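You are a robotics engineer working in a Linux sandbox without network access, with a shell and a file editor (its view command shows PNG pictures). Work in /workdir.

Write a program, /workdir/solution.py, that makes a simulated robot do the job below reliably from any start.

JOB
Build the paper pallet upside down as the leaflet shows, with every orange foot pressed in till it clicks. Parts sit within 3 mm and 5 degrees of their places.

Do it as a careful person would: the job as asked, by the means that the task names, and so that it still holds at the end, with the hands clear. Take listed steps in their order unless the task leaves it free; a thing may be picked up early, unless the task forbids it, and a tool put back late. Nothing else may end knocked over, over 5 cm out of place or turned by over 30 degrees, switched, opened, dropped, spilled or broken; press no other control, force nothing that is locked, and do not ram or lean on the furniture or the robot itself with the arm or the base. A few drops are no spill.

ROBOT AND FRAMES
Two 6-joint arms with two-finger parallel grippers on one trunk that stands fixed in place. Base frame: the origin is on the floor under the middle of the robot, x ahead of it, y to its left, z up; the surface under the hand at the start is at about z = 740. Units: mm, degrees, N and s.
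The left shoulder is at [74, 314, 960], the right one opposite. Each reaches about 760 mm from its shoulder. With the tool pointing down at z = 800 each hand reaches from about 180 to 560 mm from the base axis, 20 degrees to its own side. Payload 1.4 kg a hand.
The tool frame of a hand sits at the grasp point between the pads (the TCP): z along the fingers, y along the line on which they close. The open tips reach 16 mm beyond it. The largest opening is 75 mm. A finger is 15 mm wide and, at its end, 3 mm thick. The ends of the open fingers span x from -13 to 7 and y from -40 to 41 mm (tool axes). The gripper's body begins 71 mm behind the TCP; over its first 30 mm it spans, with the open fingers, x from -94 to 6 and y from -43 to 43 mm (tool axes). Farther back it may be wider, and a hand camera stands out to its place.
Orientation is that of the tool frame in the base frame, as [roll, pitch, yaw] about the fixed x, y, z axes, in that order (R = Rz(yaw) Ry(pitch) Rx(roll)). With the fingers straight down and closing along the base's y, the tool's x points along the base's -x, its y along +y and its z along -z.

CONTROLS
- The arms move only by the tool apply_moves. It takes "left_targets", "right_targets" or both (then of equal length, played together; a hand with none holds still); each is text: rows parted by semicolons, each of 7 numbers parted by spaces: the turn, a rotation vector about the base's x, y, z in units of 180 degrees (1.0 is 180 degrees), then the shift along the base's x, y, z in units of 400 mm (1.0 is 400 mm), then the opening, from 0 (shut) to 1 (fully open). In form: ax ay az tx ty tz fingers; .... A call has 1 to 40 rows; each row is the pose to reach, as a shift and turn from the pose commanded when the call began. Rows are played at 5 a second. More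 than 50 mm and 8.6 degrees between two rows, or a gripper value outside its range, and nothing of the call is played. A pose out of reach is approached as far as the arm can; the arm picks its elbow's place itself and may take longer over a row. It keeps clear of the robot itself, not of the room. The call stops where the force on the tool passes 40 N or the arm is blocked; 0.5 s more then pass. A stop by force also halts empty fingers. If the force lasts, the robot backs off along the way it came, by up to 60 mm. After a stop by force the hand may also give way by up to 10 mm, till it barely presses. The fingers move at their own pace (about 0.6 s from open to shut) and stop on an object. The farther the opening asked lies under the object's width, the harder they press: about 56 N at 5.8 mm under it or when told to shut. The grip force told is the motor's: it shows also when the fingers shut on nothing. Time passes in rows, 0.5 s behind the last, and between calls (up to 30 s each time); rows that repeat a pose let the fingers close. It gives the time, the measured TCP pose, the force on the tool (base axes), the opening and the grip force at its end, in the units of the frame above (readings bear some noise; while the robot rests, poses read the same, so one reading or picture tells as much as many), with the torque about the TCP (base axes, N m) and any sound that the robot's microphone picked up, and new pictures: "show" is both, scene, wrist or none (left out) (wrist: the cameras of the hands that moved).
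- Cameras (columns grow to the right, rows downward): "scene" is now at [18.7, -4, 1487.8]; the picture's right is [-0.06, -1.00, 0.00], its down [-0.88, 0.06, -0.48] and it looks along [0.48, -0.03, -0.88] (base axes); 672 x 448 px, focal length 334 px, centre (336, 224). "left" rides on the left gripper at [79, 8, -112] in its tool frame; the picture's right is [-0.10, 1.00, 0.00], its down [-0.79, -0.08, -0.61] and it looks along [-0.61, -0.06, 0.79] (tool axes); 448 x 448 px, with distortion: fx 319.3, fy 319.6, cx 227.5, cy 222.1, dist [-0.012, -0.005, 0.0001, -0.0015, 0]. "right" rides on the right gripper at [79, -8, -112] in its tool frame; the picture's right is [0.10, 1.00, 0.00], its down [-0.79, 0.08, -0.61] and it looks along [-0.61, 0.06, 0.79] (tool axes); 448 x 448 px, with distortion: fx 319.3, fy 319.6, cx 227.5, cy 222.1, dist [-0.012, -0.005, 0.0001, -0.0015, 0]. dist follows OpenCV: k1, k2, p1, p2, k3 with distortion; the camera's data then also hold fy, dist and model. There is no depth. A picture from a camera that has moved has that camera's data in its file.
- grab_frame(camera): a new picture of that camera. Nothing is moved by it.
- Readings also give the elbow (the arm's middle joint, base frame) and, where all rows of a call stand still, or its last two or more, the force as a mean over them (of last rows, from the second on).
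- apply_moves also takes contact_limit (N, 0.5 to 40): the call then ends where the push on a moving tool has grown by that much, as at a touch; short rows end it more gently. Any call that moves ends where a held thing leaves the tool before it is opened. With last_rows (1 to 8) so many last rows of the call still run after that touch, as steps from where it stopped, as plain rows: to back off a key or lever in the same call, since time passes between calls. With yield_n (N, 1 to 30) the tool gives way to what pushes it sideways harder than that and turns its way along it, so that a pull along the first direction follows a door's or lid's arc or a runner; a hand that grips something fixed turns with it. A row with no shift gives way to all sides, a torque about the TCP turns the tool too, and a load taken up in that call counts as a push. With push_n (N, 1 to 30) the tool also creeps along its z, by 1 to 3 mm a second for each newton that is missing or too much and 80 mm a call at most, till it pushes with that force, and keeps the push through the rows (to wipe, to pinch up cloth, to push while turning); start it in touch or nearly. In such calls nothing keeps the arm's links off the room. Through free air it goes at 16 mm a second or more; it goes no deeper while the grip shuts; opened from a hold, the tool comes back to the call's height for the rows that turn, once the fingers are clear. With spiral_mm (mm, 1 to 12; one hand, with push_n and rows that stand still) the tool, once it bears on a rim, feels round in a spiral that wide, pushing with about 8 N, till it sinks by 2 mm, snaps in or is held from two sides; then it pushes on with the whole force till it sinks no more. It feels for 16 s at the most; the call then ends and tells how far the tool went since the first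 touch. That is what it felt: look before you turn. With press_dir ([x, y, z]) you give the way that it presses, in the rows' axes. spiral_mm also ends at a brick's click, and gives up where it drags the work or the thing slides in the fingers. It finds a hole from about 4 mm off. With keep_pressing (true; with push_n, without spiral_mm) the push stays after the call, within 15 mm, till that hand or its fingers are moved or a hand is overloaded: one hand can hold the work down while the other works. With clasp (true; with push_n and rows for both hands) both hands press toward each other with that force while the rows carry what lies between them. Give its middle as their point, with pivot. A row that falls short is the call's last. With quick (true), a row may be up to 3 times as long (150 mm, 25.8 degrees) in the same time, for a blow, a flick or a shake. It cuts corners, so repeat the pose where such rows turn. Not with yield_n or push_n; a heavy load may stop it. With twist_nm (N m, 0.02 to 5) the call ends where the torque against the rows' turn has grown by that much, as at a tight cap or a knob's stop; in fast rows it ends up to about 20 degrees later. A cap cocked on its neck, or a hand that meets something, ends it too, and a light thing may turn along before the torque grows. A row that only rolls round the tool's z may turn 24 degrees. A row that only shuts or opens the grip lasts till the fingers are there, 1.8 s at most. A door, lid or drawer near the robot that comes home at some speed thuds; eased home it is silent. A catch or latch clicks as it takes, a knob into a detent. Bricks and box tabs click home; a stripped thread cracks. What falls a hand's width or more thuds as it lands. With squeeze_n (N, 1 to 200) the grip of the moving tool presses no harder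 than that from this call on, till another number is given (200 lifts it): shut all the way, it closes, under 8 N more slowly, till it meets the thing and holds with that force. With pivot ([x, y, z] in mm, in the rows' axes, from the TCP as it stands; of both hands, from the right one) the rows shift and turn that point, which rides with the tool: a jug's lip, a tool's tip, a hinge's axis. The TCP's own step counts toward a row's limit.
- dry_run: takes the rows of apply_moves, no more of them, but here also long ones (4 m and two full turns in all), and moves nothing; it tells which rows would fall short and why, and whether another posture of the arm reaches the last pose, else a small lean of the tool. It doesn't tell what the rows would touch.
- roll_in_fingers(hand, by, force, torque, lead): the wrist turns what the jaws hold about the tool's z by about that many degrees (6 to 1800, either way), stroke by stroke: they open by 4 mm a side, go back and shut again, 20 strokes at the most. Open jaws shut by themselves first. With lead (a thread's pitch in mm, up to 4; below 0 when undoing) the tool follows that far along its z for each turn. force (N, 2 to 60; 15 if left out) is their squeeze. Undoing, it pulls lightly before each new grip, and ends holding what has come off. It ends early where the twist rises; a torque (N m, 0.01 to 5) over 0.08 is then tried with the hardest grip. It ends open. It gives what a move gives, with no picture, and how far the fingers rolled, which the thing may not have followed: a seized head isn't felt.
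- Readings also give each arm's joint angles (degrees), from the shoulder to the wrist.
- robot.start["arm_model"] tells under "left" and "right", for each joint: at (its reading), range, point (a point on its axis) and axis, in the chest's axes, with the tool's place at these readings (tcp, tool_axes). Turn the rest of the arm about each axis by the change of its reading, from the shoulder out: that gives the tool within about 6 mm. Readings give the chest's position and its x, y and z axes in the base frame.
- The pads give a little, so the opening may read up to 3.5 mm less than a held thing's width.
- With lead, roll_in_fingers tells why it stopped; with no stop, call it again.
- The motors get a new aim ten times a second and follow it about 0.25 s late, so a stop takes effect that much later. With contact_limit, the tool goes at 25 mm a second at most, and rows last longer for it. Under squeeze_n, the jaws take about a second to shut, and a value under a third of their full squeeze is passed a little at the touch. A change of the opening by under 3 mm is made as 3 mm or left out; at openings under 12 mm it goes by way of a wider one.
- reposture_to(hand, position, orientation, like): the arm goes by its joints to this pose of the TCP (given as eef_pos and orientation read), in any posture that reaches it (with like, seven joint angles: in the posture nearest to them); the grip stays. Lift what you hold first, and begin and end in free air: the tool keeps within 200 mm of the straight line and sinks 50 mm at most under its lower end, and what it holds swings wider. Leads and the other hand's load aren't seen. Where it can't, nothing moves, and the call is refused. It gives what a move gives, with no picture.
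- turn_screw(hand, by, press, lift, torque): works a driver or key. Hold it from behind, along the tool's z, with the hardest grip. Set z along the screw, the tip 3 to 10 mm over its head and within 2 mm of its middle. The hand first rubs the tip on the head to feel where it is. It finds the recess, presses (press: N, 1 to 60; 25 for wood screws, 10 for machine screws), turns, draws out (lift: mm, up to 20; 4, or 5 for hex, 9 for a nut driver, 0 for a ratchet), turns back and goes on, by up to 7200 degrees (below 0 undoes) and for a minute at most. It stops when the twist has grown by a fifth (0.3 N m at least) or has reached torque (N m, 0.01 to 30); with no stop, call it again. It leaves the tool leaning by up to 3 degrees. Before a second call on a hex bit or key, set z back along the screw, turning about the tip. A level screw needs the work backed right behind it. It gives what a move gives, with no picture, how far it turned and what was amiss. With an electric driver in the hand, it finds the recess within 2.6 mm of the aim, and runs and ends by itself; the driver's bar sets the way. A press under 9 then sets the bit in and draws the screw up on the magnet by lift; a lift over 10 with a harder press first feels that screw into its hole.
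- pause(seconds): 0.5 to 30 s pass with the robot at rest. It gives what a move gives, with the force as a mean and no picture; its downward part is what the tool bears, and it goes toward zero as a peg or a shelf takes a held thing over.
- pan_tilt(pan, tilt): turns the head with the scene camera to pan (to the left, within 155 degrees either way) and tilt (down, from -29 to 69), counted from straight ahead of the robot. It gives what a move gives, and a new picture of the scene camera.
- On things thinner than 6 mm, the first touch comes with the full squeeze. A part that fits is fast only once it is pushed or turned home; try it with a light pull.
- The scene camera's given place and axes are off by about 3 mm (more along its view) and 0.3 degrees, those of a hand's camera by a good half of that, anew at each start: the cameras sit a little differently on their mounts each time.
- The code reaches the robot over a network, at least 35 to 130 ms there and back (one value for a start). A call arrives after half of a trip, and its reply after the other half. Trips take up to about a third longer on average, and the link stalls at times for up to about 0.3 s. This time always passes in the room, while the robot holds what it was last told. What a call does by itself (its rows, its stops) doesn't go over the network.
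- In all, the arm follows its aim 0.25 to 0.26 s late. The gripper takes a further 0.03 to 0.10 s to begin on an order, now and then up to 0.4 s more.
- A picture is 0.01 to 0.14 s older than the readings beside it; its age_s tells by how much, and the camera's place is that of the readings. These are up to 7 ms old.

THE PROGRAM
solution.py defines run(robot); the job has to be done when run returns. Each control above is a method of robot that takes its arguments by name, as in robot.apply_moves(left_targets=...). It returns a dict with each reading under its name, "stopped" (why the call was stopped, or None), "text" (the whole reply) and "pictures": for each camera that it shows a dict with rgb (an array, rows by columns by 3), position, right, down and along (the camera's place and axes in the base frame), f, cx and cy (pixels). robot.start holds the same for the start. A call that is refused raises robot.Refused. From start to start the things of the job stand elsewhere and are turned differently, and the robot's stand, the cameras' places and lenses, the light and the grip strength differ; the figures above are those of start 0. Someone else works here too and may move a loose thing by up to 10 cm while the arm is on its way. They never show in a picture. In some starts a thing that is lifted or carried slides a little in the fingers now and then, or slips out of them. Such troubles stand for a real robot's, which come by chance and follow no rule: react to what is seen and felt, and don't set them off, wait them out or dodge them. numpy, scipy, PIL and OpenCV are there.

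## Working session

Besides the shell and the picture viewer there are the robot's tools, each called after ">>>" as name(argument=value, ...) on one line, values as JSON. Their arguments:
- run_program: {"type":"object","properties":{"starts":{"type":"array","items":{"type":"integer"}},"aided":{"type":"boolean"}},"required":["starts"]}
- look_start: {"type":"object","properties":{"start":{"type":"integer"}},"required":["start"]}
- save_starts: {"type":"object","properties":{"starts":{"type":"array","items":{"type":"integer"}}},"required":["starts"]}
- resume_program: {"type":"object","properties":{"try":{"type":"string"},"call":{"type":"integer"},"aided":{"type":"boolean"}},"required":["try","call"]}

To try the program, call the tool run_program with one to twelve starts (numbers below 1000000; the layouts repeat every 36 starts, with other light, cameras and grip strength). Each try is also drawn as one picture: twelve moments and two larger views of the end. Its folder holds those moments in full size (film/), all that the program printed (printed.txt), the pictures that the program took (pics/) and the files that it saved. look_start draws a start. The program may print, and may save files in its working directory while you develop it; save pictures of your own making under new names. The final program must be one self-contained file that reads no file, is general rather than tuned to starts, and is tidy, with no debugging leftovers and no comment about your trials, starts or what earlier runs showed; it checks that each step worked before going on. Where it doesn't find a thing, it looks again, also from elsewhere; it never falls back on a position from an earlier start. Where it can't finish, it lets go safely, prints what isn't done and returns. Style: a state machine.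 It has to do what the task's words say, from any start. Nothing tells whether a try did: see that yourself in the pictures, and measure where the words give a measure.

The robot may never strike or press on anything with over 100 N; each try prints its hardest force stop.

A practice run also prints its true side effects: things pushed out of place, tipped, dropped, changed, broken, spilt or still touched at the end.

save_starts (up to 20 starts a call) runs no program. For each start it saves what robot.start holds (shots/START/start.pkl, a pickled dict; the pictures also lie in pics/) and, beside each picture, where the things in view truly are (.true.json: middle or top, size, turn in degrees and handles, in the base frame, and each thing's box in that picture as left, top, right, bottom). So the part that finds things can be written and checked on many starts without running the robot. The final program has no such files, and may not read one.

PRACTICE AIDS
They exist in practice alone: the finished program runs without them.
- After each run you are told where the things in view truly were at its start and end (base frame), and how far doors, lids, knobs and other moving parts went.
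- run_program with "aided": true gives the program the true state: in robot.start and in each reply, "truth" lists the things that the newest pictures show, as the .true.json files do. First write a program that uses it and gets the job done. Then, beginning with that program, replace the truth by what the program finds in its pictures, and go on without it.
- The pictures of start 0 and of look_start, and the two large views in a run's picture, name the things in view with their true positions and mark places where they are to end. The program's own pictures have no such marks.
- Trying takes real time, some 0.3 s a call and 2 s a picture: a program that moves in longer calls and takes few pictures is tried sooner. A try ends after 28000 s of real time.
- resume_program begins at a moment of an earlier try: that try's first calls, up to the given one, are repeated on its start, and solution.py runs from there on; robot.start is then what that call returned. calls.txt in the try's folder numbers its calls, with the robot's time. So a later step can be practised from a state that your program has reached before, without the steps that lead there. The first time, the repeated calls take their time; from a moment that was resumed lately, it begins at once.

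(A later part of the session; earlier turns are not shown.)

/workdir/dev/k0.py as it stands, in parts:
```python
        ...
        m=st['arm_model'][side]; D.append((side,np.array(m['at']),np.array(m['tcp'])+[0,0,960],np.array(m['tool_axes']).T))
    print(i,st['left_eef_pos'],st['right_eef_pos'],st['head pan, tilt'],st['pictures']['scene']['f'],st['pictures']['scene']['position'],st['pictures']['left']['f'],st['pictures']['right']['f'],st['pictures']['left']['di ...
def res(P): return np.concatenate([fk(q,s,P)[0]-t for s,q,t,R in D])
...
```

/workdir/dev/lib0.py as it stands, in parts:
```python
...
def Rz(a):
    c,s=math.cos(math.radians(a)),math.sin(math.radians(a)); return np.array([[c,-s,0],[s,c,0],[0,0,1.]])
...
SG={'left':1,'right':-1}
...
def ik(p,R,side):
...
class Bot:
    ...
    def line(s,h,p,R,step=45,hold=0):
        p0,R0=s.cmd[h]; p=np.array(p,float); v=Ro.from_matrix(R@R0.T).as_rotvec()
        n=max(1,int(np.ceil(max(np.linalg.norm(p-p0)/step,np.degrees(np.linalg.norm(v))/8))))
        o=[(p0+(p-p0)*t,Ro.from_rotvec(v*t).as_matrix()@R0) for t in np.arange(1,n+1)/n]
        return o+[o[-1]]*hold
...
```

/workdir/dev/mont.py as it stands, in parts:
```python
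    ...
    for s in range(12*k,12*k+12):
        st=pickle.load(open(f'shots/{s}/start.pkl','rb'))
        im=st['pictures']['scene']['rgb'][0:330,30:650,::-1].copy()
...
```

```bash
cd /workdir; ls runs; cat runs/*start13/printed.txt
```

```text
002_start1
004_start6
005_start13
005_start6
005_start9
left dq [-0.11 -1.22  0.94  1.22 -0.88  0.84]
left dq [ 0.37 -1.1   1.13 -0.86  0.7  -0.61]
left dq [-0.3   1.1  -1.02  0.92  0.82  0.73]
left dq [-0.03 -1.5   1.32 -0.84 -0.63 -0.52]
left dq [-0.3   2.18 -1.39  0.75  0.85  0.84]
left dq [-0.31  1.5  -1.06 -0.46 -0.68  0.7 ]
left dq [-0.11 -0.79  0.61 -0.55 -0.97  0.75]
left dq [-0.14  1.39 -0.39  0.3   0.79  0.62]
left dq [-0.43  0.98 -0.5   0.59  0.48 -0.77]
left dq [ 0.13 -0.96 -0.07  0.61  0.73  0.72]
left dq [ 0.05 -1.11  1.13 -0.64  1.11 -0.91]
left dq [-0.25  1.49 -0.92  0.74 -0.79  0.83]
left dq [-0.18  1.22 -1.18  1.06 -0.42 -0.62]
left dq [-0.41  0.26 -2.2   1.36  1.09  0.28]
left dq [-0.19  1.46 -0.88  0.85 -0.58  0.59]
left dq [ 0.03  0.94  0.73 -0.24 -0.9  -0.69]
left dq [-0.19 -1.19  1.24 -0.87  0.41 -0.89]
left dq [ 0.1   0.97 -0.71  0.65  0.55  0.6 ]
left dq [-0.4  -1.09  0.71  1.13  0.84 -0.9 ]
left dq [-0.22  1.56 -0.71 -0.92 -0.94  0.53]
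left dq [-0.04 -1.25  1.16 -0.82  0.94  0.68]
left dq [-0.05  1.04 -0.73  0.79 -0.69  0.57]
left dq [-0.42 -0.81  0.87 -0.74  0.92 -0.8 ]
left dq [-0.31 -0.9   0.8  -0.48 -0.7   0.63]
right dq [ 0.17 -1.15 -0.56  1.51 -0.65 -0.4 ]
right dq [ 0.26 -0.8   0.63  1.19  0.75 -0.79]
right dq [-0.43  1.55 -1.07  0.95  0.21  0.86]
right dq [-0.57  1.18  0.65 -0.5  -0.97 -0.84]
right dq [ 0.39 -1.13  0.36 -0.25  0.63  1.  ]
right dq [ 0.38  1.64 -0.88  0.83  0.85 -0.64]
right dq [ 0.2   1.5   0.61 -0.44 -0.63  0.67]
right dq [-0.27  1.56 -0.78  0.52 -0.68 -0.63]
right dq [-0.41 -1.03  0.92 -0.71 -1.04  0.56]
right dq [ 0.29 -0.77 -1.06  1.1   0.63 -0.99]
right dq [-0.76  1.51 -1.47 -0.01 -0.87  0.44]
right dq [ 0.34  1.11 -1.02 -0.31  0.85 -0.92]
right dq [-0.21 -0.99  1.06  0.59 -0.79  0.68]
right dq [-0.14  1.37 -0.48  0.37  0.98  1.01]
right dq [-0.33  1.57 -1.19 -0.45 -0.82  0.73]
right dq [ 0.43  1.38 -0.98  0.68  0.76 -0.65]
right dq [ 0.05 -0.64  0.35 -0.36 -1.   -0.59]
right dq [ 0.26 -1.26 -0.04  0.21  0.95  1.09]
right dq [-0.45  1.17 -0.73  0.68 -1.05 -0.79]
right dq [ 0.69  0.51 -1.11  1.29  0.97  0.89]
right dq [-0.45 -0.97  1.27 -0.86 -0.96 -0.88]
right dq [ 0.25 -1.04  0.84 -0.55  1.14  0.7 ]
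right dq [ 0.58  0.87 -1.02  0.88 -0.58 -0.47]
right dq [-0.13 -1.74  1.7  -1.2  -0.96  0.65]
0 [-0.1 -1.3  1.6  0.2 -0.3 -0.8 -0.1 -1.3  1.6  0.2 -0.3 -0.8] [ 0.1 -1.2  0.7  1.3 -0.3 -0.7  0.1 -1.2  0.7  1.3 -0.3 -0.7]
1 [-0.3 -1.2  1.1 -0.8 -0.5 -0.9 -0.3 -1.2  1.1 -0.8 -0.4 -0.9] [-0.2 -1.5  1.2 -0.1 -0.6 -0.5 -0.2 -1.2  0.8  0.  -0.7 -0.6]
2 [-0.4 -1.1  1.3 -0.9 -0.7 -0.8 -0.4 -1.   1.1 -0.6 -0.6 -0.8] [-0.6 -1.1  0.8 -0.4 -0.9 -0.7 -0.4 -1.1  0.8 -0.4 -0.7 -0.7]
3 [-0.5 -1.   1.1 -0.8 -0.9 -1.1 -0.5 -1.   1.1 -0.7 -0.7 -0.7] [-0.6 -1.3  1.1 -0.8 -1.  -1.  -0.4 -1.   0.6 -0.3 -0.6 -0.7]
4 [-0.4 -1.3  1.4 -1.2 -0.7 -1.  -0.4 -1.2  1.4 -1.  -0.6 -0.8] [-0.6 -1.2  0.9 -0.8 -0.9 -1.  -0.5 -1.2  0.9 -0.6 -0.8 -0.6]
5 [-0.5 -1.2  1.4 -1.  -0.9 -0.8 -0.4 -1.   1.  -0.6 -0.6 -0.6] [-0.4 -1.3  1.1 -1.  -0.8 -0.7 -0.4 -1.2  0.9 -0.6 -0.8 -0.7]
6 [-0.3 -1.1  1.2 -1.1 -0.7 -0.8 -0.2 -1.1  1.1 -0.9 -0.6 -0.7] [-0.6 -0.8  0.4 -0.7 -0.9 -1.  -0.5 -0.7  0.3 -0.3 -0.7 -0.8]
5 [ 0.  -0.4  0.5  0.5 -0.1 -0.2  0.  -0.4  0.4  0.5 -0.1 -0.2] [-0.1 -0.1 -0.4  1.1 -0.2 -0.3 -0.1 -0.1 -0.4  1.1 -0.2 -0.3]
4 [ 0.3  0.2 -0.2  1.1  0.3  0.2  0.2  0.2 -0.2  0.7  0.3  0.2] [ 0.1  0.6 -1.1  1.2  0.2  0.1  0.1  0.6 -1.1  0.8  0.2  0.1]
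3 [ 0.3  0.9 -0.9  1.   0.6  0.6  0.3  0.9 -0.9  0.7  0.6  0.6] [ 0.6  1.3 -1.2  1.4  0.6  0.6  0.3  1.3 -1.1  0.9  0.5  0.5]
2 [ 0.4  1.5 -1.   1.   0.9  0.9  0.4  1.5 -0.9  0.7  0.7  0.6] [ 0.5  1.5 -0.8  1.   0.8  1.   0.5  1.4 -0.8  0.7  0.8  0.9]
1 [ 0.3  1.6 -0.9  0.7  0.6  0.8  0.3  1.5 -0.6  0.4  0.6  0.6] [ 0.4  1.6 -1.1  1.3  0.6  0.5  0.4  1.6 -1.   1.3  0.6  0.5]
0 [ 0.4  1.9 -1.1  1.2  0.8  0.7  0.4  1.9 -1.1  1.1  0.8  0.6] [ 0.4  1.7 -1.   1.4  0.9  0.8  0.4  1.7 -1.   1.2  0.9  0.7]
-1 [ 0.4  1.6 -0.9  1.   1.   0.8  0.3  1.5 -0.8  0.6  0.7  0.6] [ 0.4  1.4 -1.   1.3  0.8  0.5  0.3  1.3 -1.   0.9  0.5  0.4]
-2 [ 0.4  1.7 -0.9  1.   0.9  0.6  0.4  1.6 -0.8  0.5  0.9  0.5] [ 0.5  1.7 -1.3  1.5  0.7  0.9  0.4  1.7 -1.3  1.3  0.7  0.9]
-3 [ 0.4  1.7 -0.9  1.   1.   0.9  0.3  1.6 -0.7  0.7  0.8  0.5] [ 0.5  1.7 -1.1  1.4  0.8  0.8  0.5  1.7 -1.1  1.3  0.8  0.7]
-4 [ 0.3  1.6 -0.7  0.9  0.9  0.9  0.3  1.6 -0.7  0.8  0.8  0.8] [ 0.5  1.6 -1.2  1.4  0.9  0.7  0.5  1.5 -1.   1.   0.7  0.8]
-3.5 [ 0.05  1.25 -0.35  0.05  0.55  0.55  0.05  1.25 -0.35  0.05  0.55  0.55] [ 0.25  1.15 -0.55  0.25  0.45  0.45  0.25  1.15 -0.55  0.25  0.45  0.45]
-3 [-0.1  0.9  0.  -0.6  0.3  0.3 -0.1  0.9  0.  -0.6  0.3  0.3] [ 0.1  0.8 -0.2 -0.4  0.3  0.3  0.1  0.8 -0.2 -0.3  0.3  0.3]
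-2.5 [-0.15  0.55  0.25 -0.75  0.15  0.05 -0.15  0.55  0.25 -0.65  0.15  0.05] [-0.05  0.45  0.15 -0.35  0.05  0.05 -0.05  0.45  0.15 -0.35  0.05  0.05]
-2 [-0.4  0.3  0.6 -0.9 -0.1 -0.2 -0.4  0.3  0.6 -0.7 -0.1 -0.2] [-0.3  0.1  0.5 -0.4 -0.2 -0.2 -0.3  0.1  0.5 -0.3 -0.2 -0.2]
-1.5 [-0.25 -0.05  0.95 -0.85 -0.25 -0.35 -0.25 -0.05  0.85 -0.75 -0.25 -0.35] [-0.45 -0.15  0.65 -0.45 -0.35 -0.45 -0.45 -0.15  0.65 -0.35 -0.35 -0.45]
-1 [-0.5 -0.4  1.2 -0.8 -0.5 -0.6 -0.4 -0.4  1.2 -0.8 -0.5 -0.6] [-0.6 -0.5  0.7 -0.6 -0.6 -0.6 -0.5 -0.5  0.7 -0.5 -0.6 -0.6]
-0.5 [-0.45 -0.75  1.35 -0.85 -0.65 -0.85 -0.35 -0.75  0.85 -0.45 -0.55 -0.85] [-0.55 -0.85  0.55 -0.45 -0.85 -0.85 -0.35 -0.85  0.45 -0.35 -0.45 -0.45]
0 [-0.5 -1.1  1.2 -1.  -0.8 -0.8 -0.5 -1.   1.2 -0.8 -0.8 -0.8] [-0.5 -0.8  0.5 -0.4 -0.8 -0.7 -0.5 -0.8  0.4 -0.2 -0.7 -0.7]
0.5 [-0.45 -1.05  1.15 -0.85 -0.75 -0.65 -0.35 -1.05  1.15 -0.65 -0.75 -0.55] [-0.45 -0.85  0.45 -0.35 -0.75 -0.85 -0.45 -0.85  0.35 -0.15 -0.65 -0.85]
1 [-0.4 -1.2  1.3 -0.9 -0.7 -0.8 -0.4 -1.   1.  -0.5 -0.6 -0.8] [-0.5 -0.8  0.3 -0.3 -0.7 -0.7 -0.3 -0.8  0.3 -0.2 -0.7 -0.4]
1.5 [-0.35 -1.35  1.35 -1.05 -0.65 -0.65 -0.35 -1.35  1.35 -1.05 -0.55 -0.65] [-0.25 -0.75  0.25 -0.25 -0.75 -0.55 -0.25 -0.75  0.15 -0.05 -0.65 -0.55]
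2 [-0.2 -1.5  1.6 -1.  -0.6 -0.8 -0.2 -1.   0.9 -0.4 -0.6 -0.7] [-0.4 -0.9  0.5 -0.2 -0.7 -0.4 -0.4 -0.9  0.4 -0.2 -0.7 -0.4]
2.5 [-0.45 -1.35  1.25 -0.95 -0.65 -0.75 -0.35 -1.35  1.25 -0.95 -0.65 -0.65] [-0.35 -0.95  0.55 -0.45 -0.75 -0.55 -0.35 -0.85  0.45 -0.15 -0.65 -0.55]
3 [-0.4 -1.4  1.5 -1.1 -0.7 -0.6 -0.3 -1.2  1.1 -0.6 -0.6 -0.6] [-0.3 -0.8  0.4 -0.3 -0.7 -0.7 -0.3 -0.8  0.3 -0.1 -0.7 -0.7]
3.5 [-0.45 -1.15  1.05 -0.65 -0.65 -0.55 -0.35 -1.15  0.95 -0.45 -0.65 -0.45] [-0.45 -1.15  0.65 -0.75 -0.75 -0.65 -0.35 -1.05  0.65 -0.75 -0.65 -0.45]
4 [-0.4 -1.3  1.2 -0.9 -0.7 -0.7 -0.4 -1.   0.9 -0.4 -0.7 -0.7] [-0.5 -0.9  0.6 -0.6 -0.8 -0.7 -0.5 -0.9  0.5 -0.3 -0.7 -0.7]
```

```bash
cd /workdir; cat > dev/a1.py <<'E'
exec(open('dev/lib0.py').read())
L=pickle.load(open('runs/005_start9/log.pkl','rb'))
base=set(L[1][2].keys())
for i,(n,kw,r,cmd) in enumerate(L):
    if n!='apply_moves': continue
    e={h:np.delete(r[h+'_joint angles'],2)-ik(*cmd[h],h) for h in SG}
    ex=set(r.keys())-base
    if ex or (max(abs(v).max() for v in e.values())>8 and i<60): print(i,{k:r[k] for k in ex},e,[ik(*cmd[h],h) for h in SG])
E
python3 dev/a1.py | cut -c1-700 | head -8
```

```text
3 {'left_mean force': [-0.06, 0.61, 1.55], 'right_mean force': [1.29, -2.94, 1.27]} {'left': array([-0.22, -0.76, -0.19,  0.38,  0.99, -0.92]), 'right': array([ 0.1,  0.5, -0.5, -0.3,  0.4,  0.2])} [array([ 22.12,   2.26, 103.39,  63.12,  59.01, 111.22]), array([-75.,   0.,  95.,  85.,  90., -30.])]
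4 {'left_mean force': [0.17, 0.77, 1.39], 'right_mean force': [0.9, -2.58, 1.21]} {'left': array([-0.54, -0.76, -0.67,  0.68, -0.53,  0.61]), 'right': array([ 0.1,  0.5, -0.4, -0.3,  0.4,  0.3])} [array([ 39.34,  13.36, 108.97,  56.92,  87.63, -18.51]), array([-75.,   0.,  95.,  85.,  90., -30.])]
5 {'left_mean force': [-2.94, 2.99, -1.09], 'right_mean force': [0.93, -2.16, 1.18]} {'left': array([-0.35, -1.19,  1.15, -0.6 ,  0.85, -0.68]), 'right': array([ 0.1,  0.5, -0.4, -0.3,  0.4,  0.2])} [array([40.25, 17.79, 97.65, 64.3 , 79.45, 90.28]), array([-75.,   0.,  95.,  85.,  90., -30.])]
6 {'left_mean force': [-5.45, 2.66, -1.93], 'right_mean force': [1.07, -2.43, 0.86]} {'left': array([ 0.55, -1.46,  1.31, -0.97,  1.2 , -0.2 ]), 'right': array([ 0.1,  0.5, -0.3, -0.3,  0.4,  0.2])} [array([32.45, 43.86, 51.69, 81.37, 53.3 , 98.4 ]), array([-75.,   0.,  95.,  85.,  90., -30.])]
7 {'left_mean force': [1.55, -1.36, 1.43], 'right_mean force': [1.03, -2.32, 1.23]} {'left': array([-0.28, -0.21, -0.84,  0.03, -0.73,  0.88]), 'right': array([ 0.1,  0.5, -0.3, -0.3,  0.4,  0.2])} [array([45.38, 42.21, 55.74, 80.07, 81.13, 17.82]), array([-75.,   0.,  95.,  85.,  90., -30.])]
8 {'left_mean force': [3.28, -3.78, 1.23], 'right_mean force': [0.86, -2.19, 1.15]} {'left': array([-0.33,  1.53, -0.68, -0.42, -0.43,  0.75]), 'right': array([ 0.1,  0.4, -0.3, -0.3,  0.4,  0.2])} [array([ 54.93,  32.37,  64.28,  81.32,  83.43, -16.85]), array([-75.,   0.,  95.,  85.,  90., -30.])]
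9 {'left_mean force': [-0.09, -0.5, 1.54], 'right_mean force': [0.95, -2.1, 1.1]} {'left': array([ 0.48, -1.26, -0.01,  0.02,  0.97, -0.38]), 'right': array([ 0.1,  0.4, -0.2, -0.3,  0.4,  0.2])} [array([29.62, 37.16, 84.51, 71.08, 55.63, 69.98]), array([-75.,   0.,  95.,  85.,  90., -30.])]
10 {'left_mean force': [-2.54, 0.55, -1.6], 'right_mean force': [0.83, -1.93, 1.15]} {'left': array([ 0.3 ,  0.23,  0.92, -0.55, -0.87, -0.73]), 'right': array([ 0.1,  0.4, -0.2, -0.3,  0.4,  0.2])} [array([ 20.9 ,  35.77,  80.38,  74.35,  65.37, 108.03]), array([-75.,   0.,  95.,  85.,  90., -30.])]Exception ignored on flushing sys.stdout:
BrokenPipeError: [Errno 32] Broken pipe
```

```bash
cd /workdir; sed -i "s/ex=set(r.keys())-base/ex={k for k in set(r.keys())-base if 'mean' not in k}/" dev/a1.py; python3 dev/a1.py | cut -c1-600 | head -4
```

```text
15 {'left hand out of reach, approached as far as the arm can': "row 15 (row 15: the arm would meet the robot's body; short by 8.0 mm and 6.0 degrees)"} {'left': array([-3.98,  7.83, -8.21,  5.8 , -4.63,  9.42]), 'right': array([ 0.1,  0.3, -0.1, -0.3,  0.4,  0.2])} [array([ 42.98, -33.43, 152.41,  31.8 ,  90.03,   6.08]), array([-75.,   0.,  95.,  85.,  90., -30.])]
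16 {} {'left': array([ 1.58, -2.27,  2.9 , -3.04, -2.65, 13.9 ]), 'right': array([ 0.1,  0.3, -0.1, -0.3,  0.4,  0.2])} [array([  3.72,   7.77, 139.3 ,  18.24,  49.15,  88.9 ]), array([-75.,   0.,  95.,  85.,  90., -30.])]
17 {} {'left': array([ -0.98,   7.85, -13.99,  10.17,   0.05,  11.47]), 'right': array([ 0.1,  0.3, -0.1, -0.2,  0.4,  0.2])} [array([ 50.88,  19.25,  84.19,  73.53,  90.05, -32.17]), array([-75.,   0.,  95.,  85.,  90., -30.])]
18 {} {'left': array([ 0.31,  1.01, -0.39, -0.9 , -3.25, 11.78]), 'right': array([ 0.1,  0.3, -0. , -0.2,  0.4,  0.2])} [array([33.59, 23.79, 88.29, 63.  , 51.15, 84.82]), array([-75.,   0.,  95.,  85.,  90., -30.])]
```

```bash
cd /workdir; cat > dev/g0.py <<'E'
exec(open('dev/lib0.py').read())
import glob,json
# fingers / body mask: median and variance over many pictures
for h in SG:
    ims=np.array([cv2.imread(f) for f in sorted(glob.glob(f'runs/005_start*/pics/*_{h}.png'))]).astype(np.float32)
    l=np.log(ims+4); c=l[...,2]-l[...,0]
    sd=np.percentile(c,85,axis=0)-np.percentile(c,15,axis=0)
    cv2.imwrite(f'dev/sd_{h}.png',np.hstack([np.clip(np.median(ims,0)*2,0,255),np.repeat(np.clip(sd*400,0,255)[...,None],3,2)]))
cv2.imwrite('dev/a.png',cv2.resize(np.vstack([cv2.imread(f'dev/sd_{h}.png') for h in SG]),None,fx=1.5,fy=1.5))
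st=pickle.load(open('shots/6/start.pkl','rb'));c=st['pictures']['scene']
def proj(c,X):
    d=(X-c['position'])@np.array([c['right'],c['down'],c['along']]).T
    return d[...,:2]/d[...,2:]*c['f']+[c['cx'],c['cy']]
g=np.stack(np.meshgrid(np.arange(-460,260,.5),np.arange(-200,200,.5)),-1)
X=np.concatenate([g,np.full(g.shape[:2]+(1,),10.)],-1)@Rz(92).T+[395,-41,750]
u=proj(c,X).astype(np.float32)
cv2.imwrite('dev/b.png',cv2.remap(c['rgb'][...,::-1].copy(),u[...,0],u[...,1],cv2.INTER_CUBIC))
E
python3 dev/g0.py
```

```text
[ WARN:0@2.937] global loadsave.cpp:1063 imwrite_ Unsupported depth image for selected encoder is fallbacked to CV_8U.
```

View /workdir/dev/a.png

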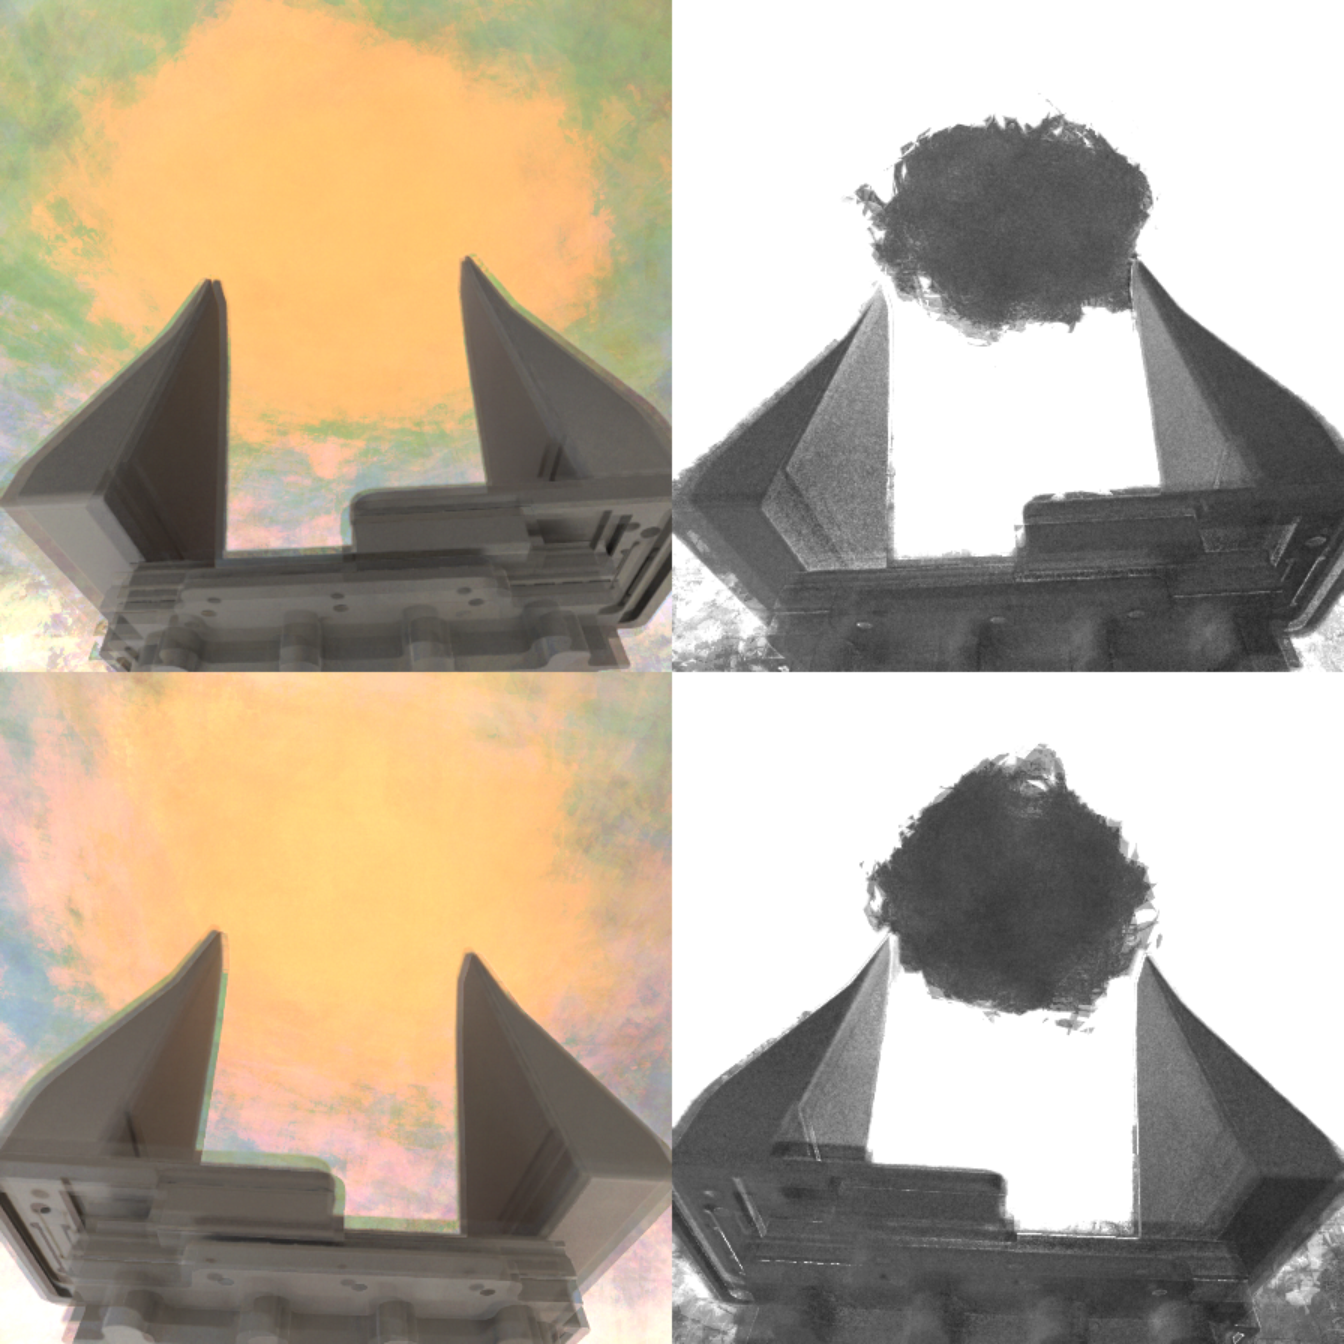

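View /workdir/dev/b.png

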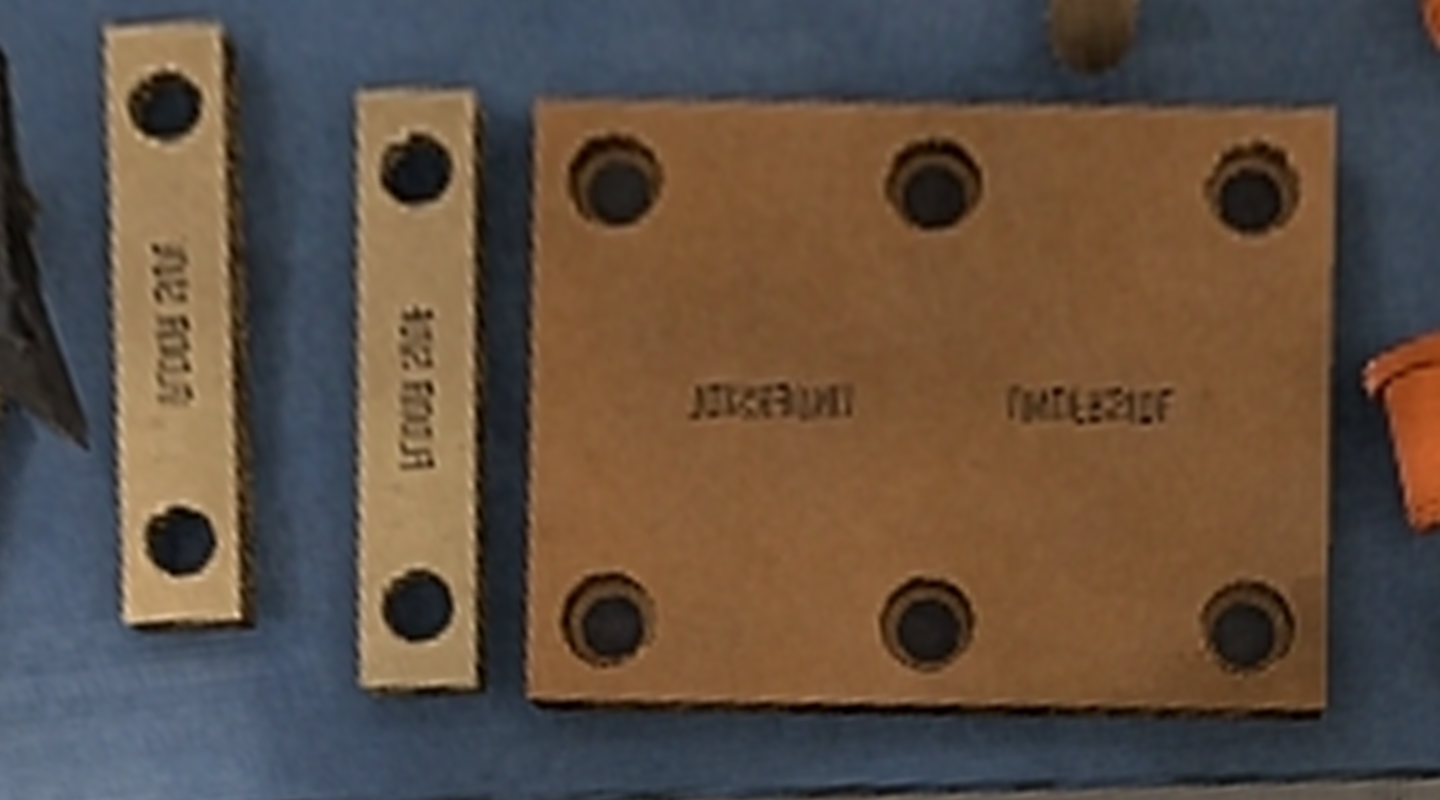

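```bash
cd /workdir; cat > dev/c0.py <<'E'
exec(open('dev/lib0.py').read())
import json
def proj(c,X):
    d=(X-c['position'])@np.array([c['right'],c['down'],c['along']]).T
    return d[...,:2]/d[...,2:]*c['f']+[c['cx'],c['cy']]
W=np.full((900,1200,3),255,np.uint8)
col={'deck':(0,100,200),'runner':(0,200,200),'core':(0,100,0),'foot':(0,0,255),'table':(255,0,0),'arm':(0,0,0)}
rng=np.random.default_rng(0)
for s in range(36):
    st=pickle.load(open(f'shots/{s}/start.pkl','rb'));c=st['pictures']['scene']
    if 'dist' in c: print(s,'dist',c['dist'])
    im=cv2.GaussianBlur(c['rgb'].astype(np.float32),(0,0),0.7); l=np.log(im+6)
    f=np.dstack([l[...,0]-l[...,1],l[...,1]-l[...,2]])
    T=json.load(open(f'shots/{s}/pics/000_scene.true.json'))['things']
    out={}
    for t in T:
        n=t['name'][7:]
        if 'box' not in t: continue
        if n=='deck': X=np.c_[rng.uniform(-190,190,60),rng.uniform(-80,80,60),np.full(60,10)]
        elif n=='runner': X=np.c_[rng.uniform(-20,20,15),rng.uniform(-80,80,15),np.full(15,8)]
        else: X=rng.uniform(-9,9,(8,3))
        u=proj(c,X@Rz(t['yaw']).T+t['centre']).round().astype(int); u=u[(u[:,0]>=0)&(u[:,0]<672)]
        out.setdefault(n,[]).append(f[u[:,1],u[:,0]])
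    m=(f[...,0]<-0.1)&(f[...,1]<-0.1); m[300:]=0; m[:80]=0
    v=f[m]; out['table']=[v[rng.integers(0,len(v),40)]]
    tb=np.median(v,0)
    for n,v in out.items():
        for a in np.vstack(v): cv2.circle(W,(int(400+a[0]*600),int(550-a[1]*600)),1,col[n],-1)
    if s%3==0: print(s,tb,{n:np.percentile(np.vstack(v),70,axis=0) for n,v in out.items() if n!='table'})
for k in np.arange(-.6,1.3,.2):
    cv2.line(W,(int(400+k*600),0),(int(400+k*600),900),(200,200,200));cv2.line(W,(0,int(550-k*600)),(1200,int(550-k*600)),(200,200,200))
    cv2.putText(W,'%.1f'%k,(int(400+k*600),890),0,.5,0);cv2.putText(W,'%.1f'%k,(0,int(550-k*600)),0,.5,0)
cv2.imwrite('dev/a.png',W)
E
python3 dev/c0.py
```

```text
0 [-0.11 -0.15] {'deck': array([0.41, 0.48], dtype=float32), 'core': array([0.35, 0.44], dtype=float32), 'runner': array([0.25, 0.37], dtype=float32), 'foot': array([0.8 , 0.86], dtype=float32)}
3 [-0.18 -0.17] {'deck': array([0.35, 0.54], dtype=float32), 'core': array([0.27, 0.44], dtype=float32), 'runner': array([0.19, 0.36], dtype=float32), 'foot': array([0.74, 0.84], dtype=float32)}
6 [-0.16 -0.17] {'deck': array([0.36, 0.48], dtype=float32), 'core': array([0.29, 0.4 ], dtype=float32), 'runner': array([0.2 , 0.34], dtype=float32), 'foot': array([0.71, 0.72], dtype=float32)}
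9 [-0.18 -0.14] {'deck': array([0.33, 0.56], dtype=float32), 'core': array([0.28, 0.46], dtype=float32), 'runner': array([0.16, 0.38], dtype=float32), 'foot': array([0.7 , 0.81], dtype=float32)}
12 [-0.16 -0.13] {'deck': array([0.37, 0.54], dtype=float32), 'core': array([0.26, 0.38], dtype=float32), 'runner': array([0.23, 0.44], dtype=float32), 'foot': array([0.74, 0.85], dtype=float32)}
15 [-0.19 -0.17] {'deck': array([0.3 , 0.47], dtype=float32), 'core': array([0.3 , 0.54], dtype=float32), 'runner': array([0.16, 0.33], dtype=float32), 'foot': array([0.67, 0.8 ], dtype=float32)}
18 [-0.19 -0.2 ] {'deck': array([0.32, 0.42], dtype=float32), 'core': array([0.25, 0.36], dtype=float32), 'runner': array([0.04, 0.04], dtype=float32), 'foot': array([0.69, 0.71], dtype=float32)}
21 [-0.18 -0.18] {'deck': array([0.33, 0.46], dtype=float32), 'core': array([0.24, 0.35], dtype=float32), 'runner': array([0.18, 0.33], dtype=float32), 'foot': array([0.68, 0.78], dtype=float32)}
24 [-0.22 -0.23] {'deck': array([0.23, 0.3 ], dtype=float32), 'core': array([0.2 , 0.33], dtype=float32), 'runner': array([0.13, 0.26], dtype=float32), 'foot': array([0.62, 0.66], dtype=float32)}
27 [-0.17 -0.16] {'deck': array([0.33, 0.46], dtype=float32), 'core': array([0.27, 0.39], dtype=float32), 'runner': array([0.18, 0.34], dtype=float32), 'foot': array([0.7 , 0.82], dtype=float32)}
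30 [-0.17 -0.14] {'deck': array([0.35, 0.5 ], dtype=float32), 'core': array([0.24, 0.42], dtype=float32), 'runner': array([0.2 , 0.37], dtype=float32), 'foot': array([0.73, 0.86], dtype=float32)}
33 [-0.16 -0.14] {'deck': array([0.34, 0.51], dtype=float32), 'core': array([0.27, 0.42], dtype=float32), 'runner': array([0.19, 0.36], dtype=float32), 'foot': array([0.72, 0.79], dtype=float32)}
```

View /workdir/dev/a.png

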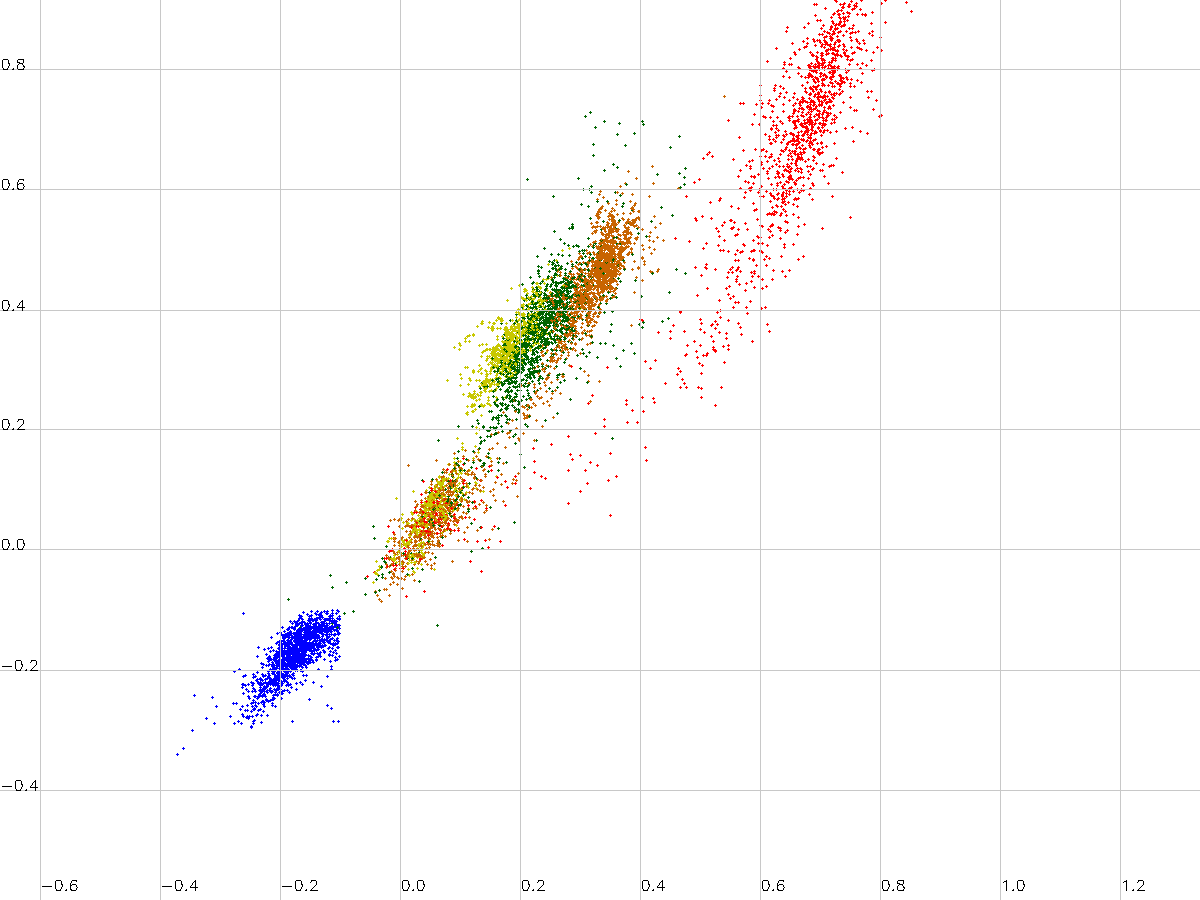

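```bash
cd /workdir; cat > dev/v0.py <<'E'
exec(open('dev/lib0.py').read())
import json
from scipy.optimize import least_squares, minimize
def unit(v): return v/np.linalg.norm(v,axis=-1,keepdims=True)
GRIP=np.array([(0,448),(0,322),(85,240),(132,178),(152,178),(160,205),(157,360),(222,358),(230,320),(314,315),(300,195),(304,162),(320,162),(360,205),(448,265),(448,448)])
class View:
    def __init__(s,pic,hand=None):
        s.R=Ro.from_matrix(np.array([pic['right'],pic['down'],pic['along']]).T).as_matrix(); s.t=np.array(pic['position'],float)
        s.K=np.array([[pic['f'],0,pic['cx']],[0,pic.get('fy',pic['f']),pic['cy']],[0,0,1]]); s.d=np.array(pic.get('dist',np.zeros(5)),float); s.f=pic['f']
        s.rgb=pic['rgb']; s.img=cv2.GaussianBlur(pic['rgb'].astype(np.float32),(0,0),0.6)
        s.free=np.ones(s.rgb.shape[:2],np.uint8)
        if hand:
            g=GRIP.copy()
            if hand=='right': g[:,0]=455-g[:,0]; g[g[:,0]<10,0]=0
            cv2.fillPoly(s.free,[g.astype(np.int32)],0)
        s.free[:3]=0;s.free[-3:]=0;s.free[:,:3]=0;s.free[:,-3:]=0
    def px(s,X):
        c=(X-s.t)@s.R; z=np.maximum(c[...,2],1); x=np.clip(c[...,0]/z,-2,2); y=np.clip(c[...,1]/z,-2,2); r=x*x+y*y; k=1+s.d[0]*r+s.d[1]*r*r
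        return np.stack([(x*k+2*s.d[2]*x*y+s.d[3]*(r+2*x*x))*s.K[0,0]+s.K[0,2],(y*k+s.d[2]*(r+2*y*y)+2*s.d[3]*x*y)*s.K[1,1]+s.K[1,2]],-1)
    def ray(s,u):
        x=cv2.undistortPoints(np.asarray(u,float).reshape(-1,1,2),s.K,s.d)[:,0]
        return unit(np.c_[x,np.ones(len(x))])@s.R.T
    def at(s,im,u,mode=cv2.INTER_LINEAR):
        u=u.astype(np.float32); v=u if u.ndim==3 else u[:,None]
        o=cv2.remap(im,v[...,0],v[...,1],mode); return o if u.ndim==3 else o[:,0]
def circle(c,r,n=24):
    a=np.arange(n)*2*np.pi/n; o=np.c_[np.cos(a),np.sin(a),0*a]; return c+r*o,np.c_[-o[:,1],o[:,0],0*a],o
def seg(a,b,out,step=10):
    a,b=np.array(a,float),np.array(b,float); n=int(np.linalg.norm(b-a)/step); t=(np.arange(n)+.5)/n
    return a+(b-a)*t[:,None],np.tile(unit(b-a),(n,1)),np.tile(np.array(out,float),(n,1))
def seek(v,P,T,O,reach,w):
    """w: per-sample log-rgb weights of step inside minus outside"""
    d=P-v.t; n=unit(np.cross(d,T)); n*=np.sign((n*O).sum(1))[:,None]
    u=v.px(P); e=unit(v.px(P+n*0.1)-u); s=np.arange(-reach-3,reach+3.01,0.5)
    U=u[:,None]+e[:,None]*s[None,:,None]; tg=np.c_[-e[:,1],e[:,0]][:,None]
    pr=sum(v.at(v.img,U+tg*k) for k in(-1,0,1))/3; fr=v.at(v.free,U,cv2.INTER_NEAREST)
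    a=(pr[:,0:-12]+pr[:,2:-10]+pr[:,4:-8])/3; b=(pr[:,8:-4]+pr[:,10:-2]+pr[:,12:])/3
    sc=((np.log(a+6)-np.log(b+6))*w[:,None]).sum(2)*(fr[:,:-12]&fr[:,12:]); sc=sc*(1-0.3*(s[6:-6]/reach)**2)
    i=sc.argmax(1); r=np.arange(len(P)); ok=(sc[r,i]>0.15)&(v.at(v.free,u,cv2.INTER_NEAREST)>0)
    dv=(a-b)[r,i]; g=((pr[:,:-2]-pr[:,2:])*dv[:,None]).sum(2)
    j=i[:,None]+5+np.arange(-3,4); gg=np.clip(g[r[:,None],j],0,None)**2
    off=(gg*s[1:-1][j]).sum(1)/(gg.sum(1)+1e-9)
    m=u+e*off[:,None]
    return ok,m,n,v.f*(v.ray(m)*n).sum(1)
HOLES=np.array([(x,y,0) for x in(-160,0,160) for y in(-110,110)],float)
def deck_edges(eye,G):
    E=[seg((-200,y,0),(200,y,0),(0,y,0)) for y in(-150,150)]+[seg((x,-150,0),(x,150,0),(x,0,0)) for x in(-200,200)]
    W=[np.tile([1,0,0] if ((eye-e[0][0])@e[2][0])>0 else [1,0,-.8],(len(e[0]),1)) for e in E]
    ID=[np.full(len(e[0]),-1) for e in E]
    for k,h in enumerate(HOLES):
        P,T,O=circle(h-[0,0,G[1]],G[0]); X=P+(eye-P)*(G[1]/(eye[2]+G[1])); ok=np.linalg.norm(X-h,axis=1)<21.5
        E.append((P[ok],T[ok],O[ok])); W.append(np.tile([-1,0,1],(ok.sum(),1))); ID.append(np.full(ok.sum(),k))
    return [np.vstack([e[i] for e in E]) for i in range(3)]+[np.vstack(W),np.concatenate(ID)]
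def fit_cam(v,Rd,td,piv,G=(16.5,8),reaches=(10,6,4,2.5,2.5,2.5)):
    for reach in reaches:
        P,T,O,W,ID=deck_edges((v.t-td)@Rd,G); Pl=P; P=P@Rd.T+td
        ok,m,n,res=seek(v,P,T@Rd.T,O@Rd.T,reach,W)
        P,n,res=P[ok],n[ok],res[ok]; J=np.c_[np.cross(P-piv,n),n]*v.f/np.linalg.norm(P-v.t,axis=1)[:,None]
        x=np.zeros(6); Pi=np.diag([1/.1**2]*3+[1/20**2]*3)
        for c in (reach,reach/2,reach/3,max(reach/4,.7)):
            w=1/(1+((res-J@x)/c)**2)**2; x=np.linalg.solve(J.T@(J*w[:,None])+Pi,J.T@(w*res))
        Q=Ro.from_rotvec(-x[:3]).as_matrix(); v.R=Q@v.R; v.t=piv+Q@(v.t-piv-x[3:]); e=res-J@x
    good=abs(e)<1
    return dict(m=m[ok][good],Pl=Pl[ok][good],ID=ID[ok][good],T=T[ok][good],O=O[ok][good],n=good.sum(),tot=(v.at(v.free,v.px(Pl@Rd.T+td),cv2.INTER_NEAREST)>0).sum(),rms=np.sqrt((e[good]**2).mean()),sd=np.sqrt(np.diag(np.linalg.inv(J[good].T@J[good]/.25+Pi))))
def coarse(v,Rd,td,piv):
    l=np.log(v.img+6); c=np.clip((l[...,0]-l[...,2]-0.4)*5,-1,1)*v.free
    P,T,O,W,ID=deck_edges((v.t-td)@Rd,(16.5,8)); O=unit(O)*np.where(ID<0,1,-1)[:,None]
    A=(P-O*7)@Rd.T+td; B=(P+O*9)@Rd.T+td; R0,t0=v.R,v.t
    def put(x): Q=Ro.from_rotvec(np.radians(x[:3])).as_matrix(); v.R=Q@R0; v.t=piv+Q@(t0-piv)+x[3:]*3
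    cb=cv2.GaussianBlur(c,(0,0),4)
    def cost(x): put(x); return (v.at(cb,v.px(B))-v.at(cb,v.px(A))).sum()+0.3*(x[3:]**2).sum()+0.05*(x[:3]**2).sum()
    rng=np.random.default_rng(0); X=np.c_[rng.normal(0,3,(300,3)),rng.normal(0,1,(300,3))]
    for it in range(5):
        f=np.array([cost(x) for x in X]); E=X[np.argsort(f)[:12]]; X=np.vstack([E,E[rng.integers(0,12,100)]+rng.normal(0,1.0*.7**it,(100,6))])
    put(E[0])
E
cat > dev/cal1.py <<'E'
exec(open('dev/v0.py').read())
import sys
out=[]
for s in (6,13,9):
    L=pickle.load(open(f'runs/005_start{s}/log.pkl','rb'))
    d=[t for t in L[0][2]['truth'] if t['name']=='pallet deck'][0]; Rd=Rz(d['yaw']); td=np.array(d['centre'])+[0,0,10]
    for i,(n,kw,r,cmd) in enumerate(L):
        if i<2: continue
        for h,pic in r['pictures'].items():
            if h=='scene':
                v=View(pic); f=fit_cam(v,Rd,td,td,reaches=(4,3,2,2,2)); continue
            v=View(pic,h); R0,t0=v.R,v.t; p=np.array(r[h+'_eef_pos']); Rt=Ro.from_euler('xyz',r[h+'_orientation'],degrees=True).as_matrix()
            coarse(v,Rd,td,p); f=fit_cam(v,Rd,td,p)
            Q=v.R@R0.T; dp=v.t+Q@(p-t0)-p
            q=np.delete(r[h+'_joint angles'],2)
            if s==13 and h=='left': print(s,i,h,f['n'],f['tot'],'%.2f'%f['rms'],dp.round(1),np.degrees(Ro.from_matrix(Q).as_rotvec()).round(1),q)
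            out.append(dict(s=s,i=i,h=h,q=q,p=p,Rt=Rt,R0=R0,t0=t0,R=v.R,t=v.t,Rd=Rd,td=td,dq=q-ik(*cmd[h],h),**f))
pickle.dump(out,open('dev/cal1.pkl','wb'))
E
time python3 dev/cal1.py
```

```text
13 3 left 163 174 0.44 [-7.6  0.4  4.8] [-0.3 -1.1  3. ] [ 24.3  23.7  82.3  57.1  92.1 -74.2]
13 4 left 136 153 0.31 [-2.5 -1.3  5.2] [ 0.5 -0.   2.5] [22.8 27.6 77.7 66.2 80.  -8.1]
13 5 left 121 135 0.36 [-2.7  3.1  7.6] [0.8 0.3 3.1] [ 24.6  12.1 110.8  43.7  76.  -36.2]
13 6 left 159 165 0.43 [ 0.3 -2.9  3.1] [ 0.3 -0.4  3. ] [ 42.6  46.6  42.6  73.9  84.6 103.2]
13 7 left 111 124 0.32 [ 0.5 -0.1  2.5] [0.7 0.6 3. ] [12.2 41.8 59.8 70.4 68.1 60.4]
13 8 left 178 201 0.38 [-2.6 -1.   5.6] [ 1.3 -0.   3. ] [24.  22.8 82.9 70.4 70.  -5.1]
13 9 left 172 182 0.38 [-4.1 -3.2  4.8] [-0.7 -1.5  2.8] [ 54.1  29.8  67.8  79.4 115.9 -41.1]
13 10 left 133 155 0.35 [-3.1  1.9  4.5] [-0.9 -0.8  2.7] [ 31.   29.3  80.1  56.4 106.8 -45. ]
13 11 left 162 195 0.37 [-2.7 -2.5  3.3] [-0.2 -0.9  3. ] [40.4  8.7 96.6 55.8 90.8 53.3]
13 12 left 92 123 0.37 [-3.8 -4.2  4.7] [-0.3 -0.3  2.6] [40.3 16.6 99.1 38.  90.9 34. ]
13 13 left 112 123 0.31 [-0.4 -2.3  1.3] [ 1.9 -0.1  2.1] [19.9 52.3 54.8 79.6 55.  57.5]
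13 14 left 102 119 0.33 [-3.6 -0.1  5. ] [ 0.6 -0.6  3. ] [ 50.   29.3  87.7  49.5  94.6 -42.5]
13 15 left 139 173 0.30 [-4.4 -3.1  2.9] [-0.9 -0.8  2.7] [ 52.7   2.9 111.8  39.7 100.1  56.7]
13 16 left 90 106 0.46 [-1.1 -1.1  3. ] [1.8 1.  2.7] [14.3 63.4 35.3 79.6 54.8 53.3]
13 17 left 111 146 0.25 [-3.4  1.5  4.7] [-0.8  0.3  2.8] [ 27.4  19.5 101.3  34.7  91.2 -35. ]
13 18 left 108 134 0.39 [-6.4 -2.9 -0.6] [-1.  -1.3  2.3] [ 68.3  18.2  92.2  59.6 109.5  24.7]
13 19 left 155 180 0.39 [-4.1 -3.1  0.8] [-0.3 -1.7  2.5] [50.1 42.  56.6 77.6 99.3 38.6]
13 20 left 174 192 0.32 [-1.3  0.5  7.5] [-0.2 -0.4  2.8] [ 35.9   7.7  99.5  63.6  97.8 -59.4]
13 21 left 86 103 0.29 [-1.8 -0.8  1.7] [ 0.3 -0.7  2.9] [43.8 43.6 60.6 59.  86.9 73.9]
13 22 left 87 117 0.33 [-2.  -3.6  2.9] [-1.2 -1.3  2.4] [ 50.2  37.7  69.1  63.8 109.9  69. ]
13 23 left 67 68 0.30 [ 1.6 -2.6  2.1] [ 2.3 -0.   2.1] [19.7 46.8 68.1 73.1 56.2 66.2]
13 24 left 121 145 0.44 [-4.   3.1  6.2] [-0.5  0.6  2.6] [ 19.6  -7.3 138.6  18.9  77.5 -55.7]
13 25 left 99 116 0.38 [-3.3 -0.2  3.8] [0.4 0.4 2.8] [ 29.6  12.6 106.9  36.7  68.    1.2]
13 26 left 135 172 0.34 [-3.5 -0.9  4.6] [-0.4 -0.4  3.1] [35.  25.4 82.9 59.8 90.7 -1.3]<string>:4: RuntimeWarning: invalid value encountered in divide

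real	0m12.014s
user	0m11.886s
sys	0m0.224s
```

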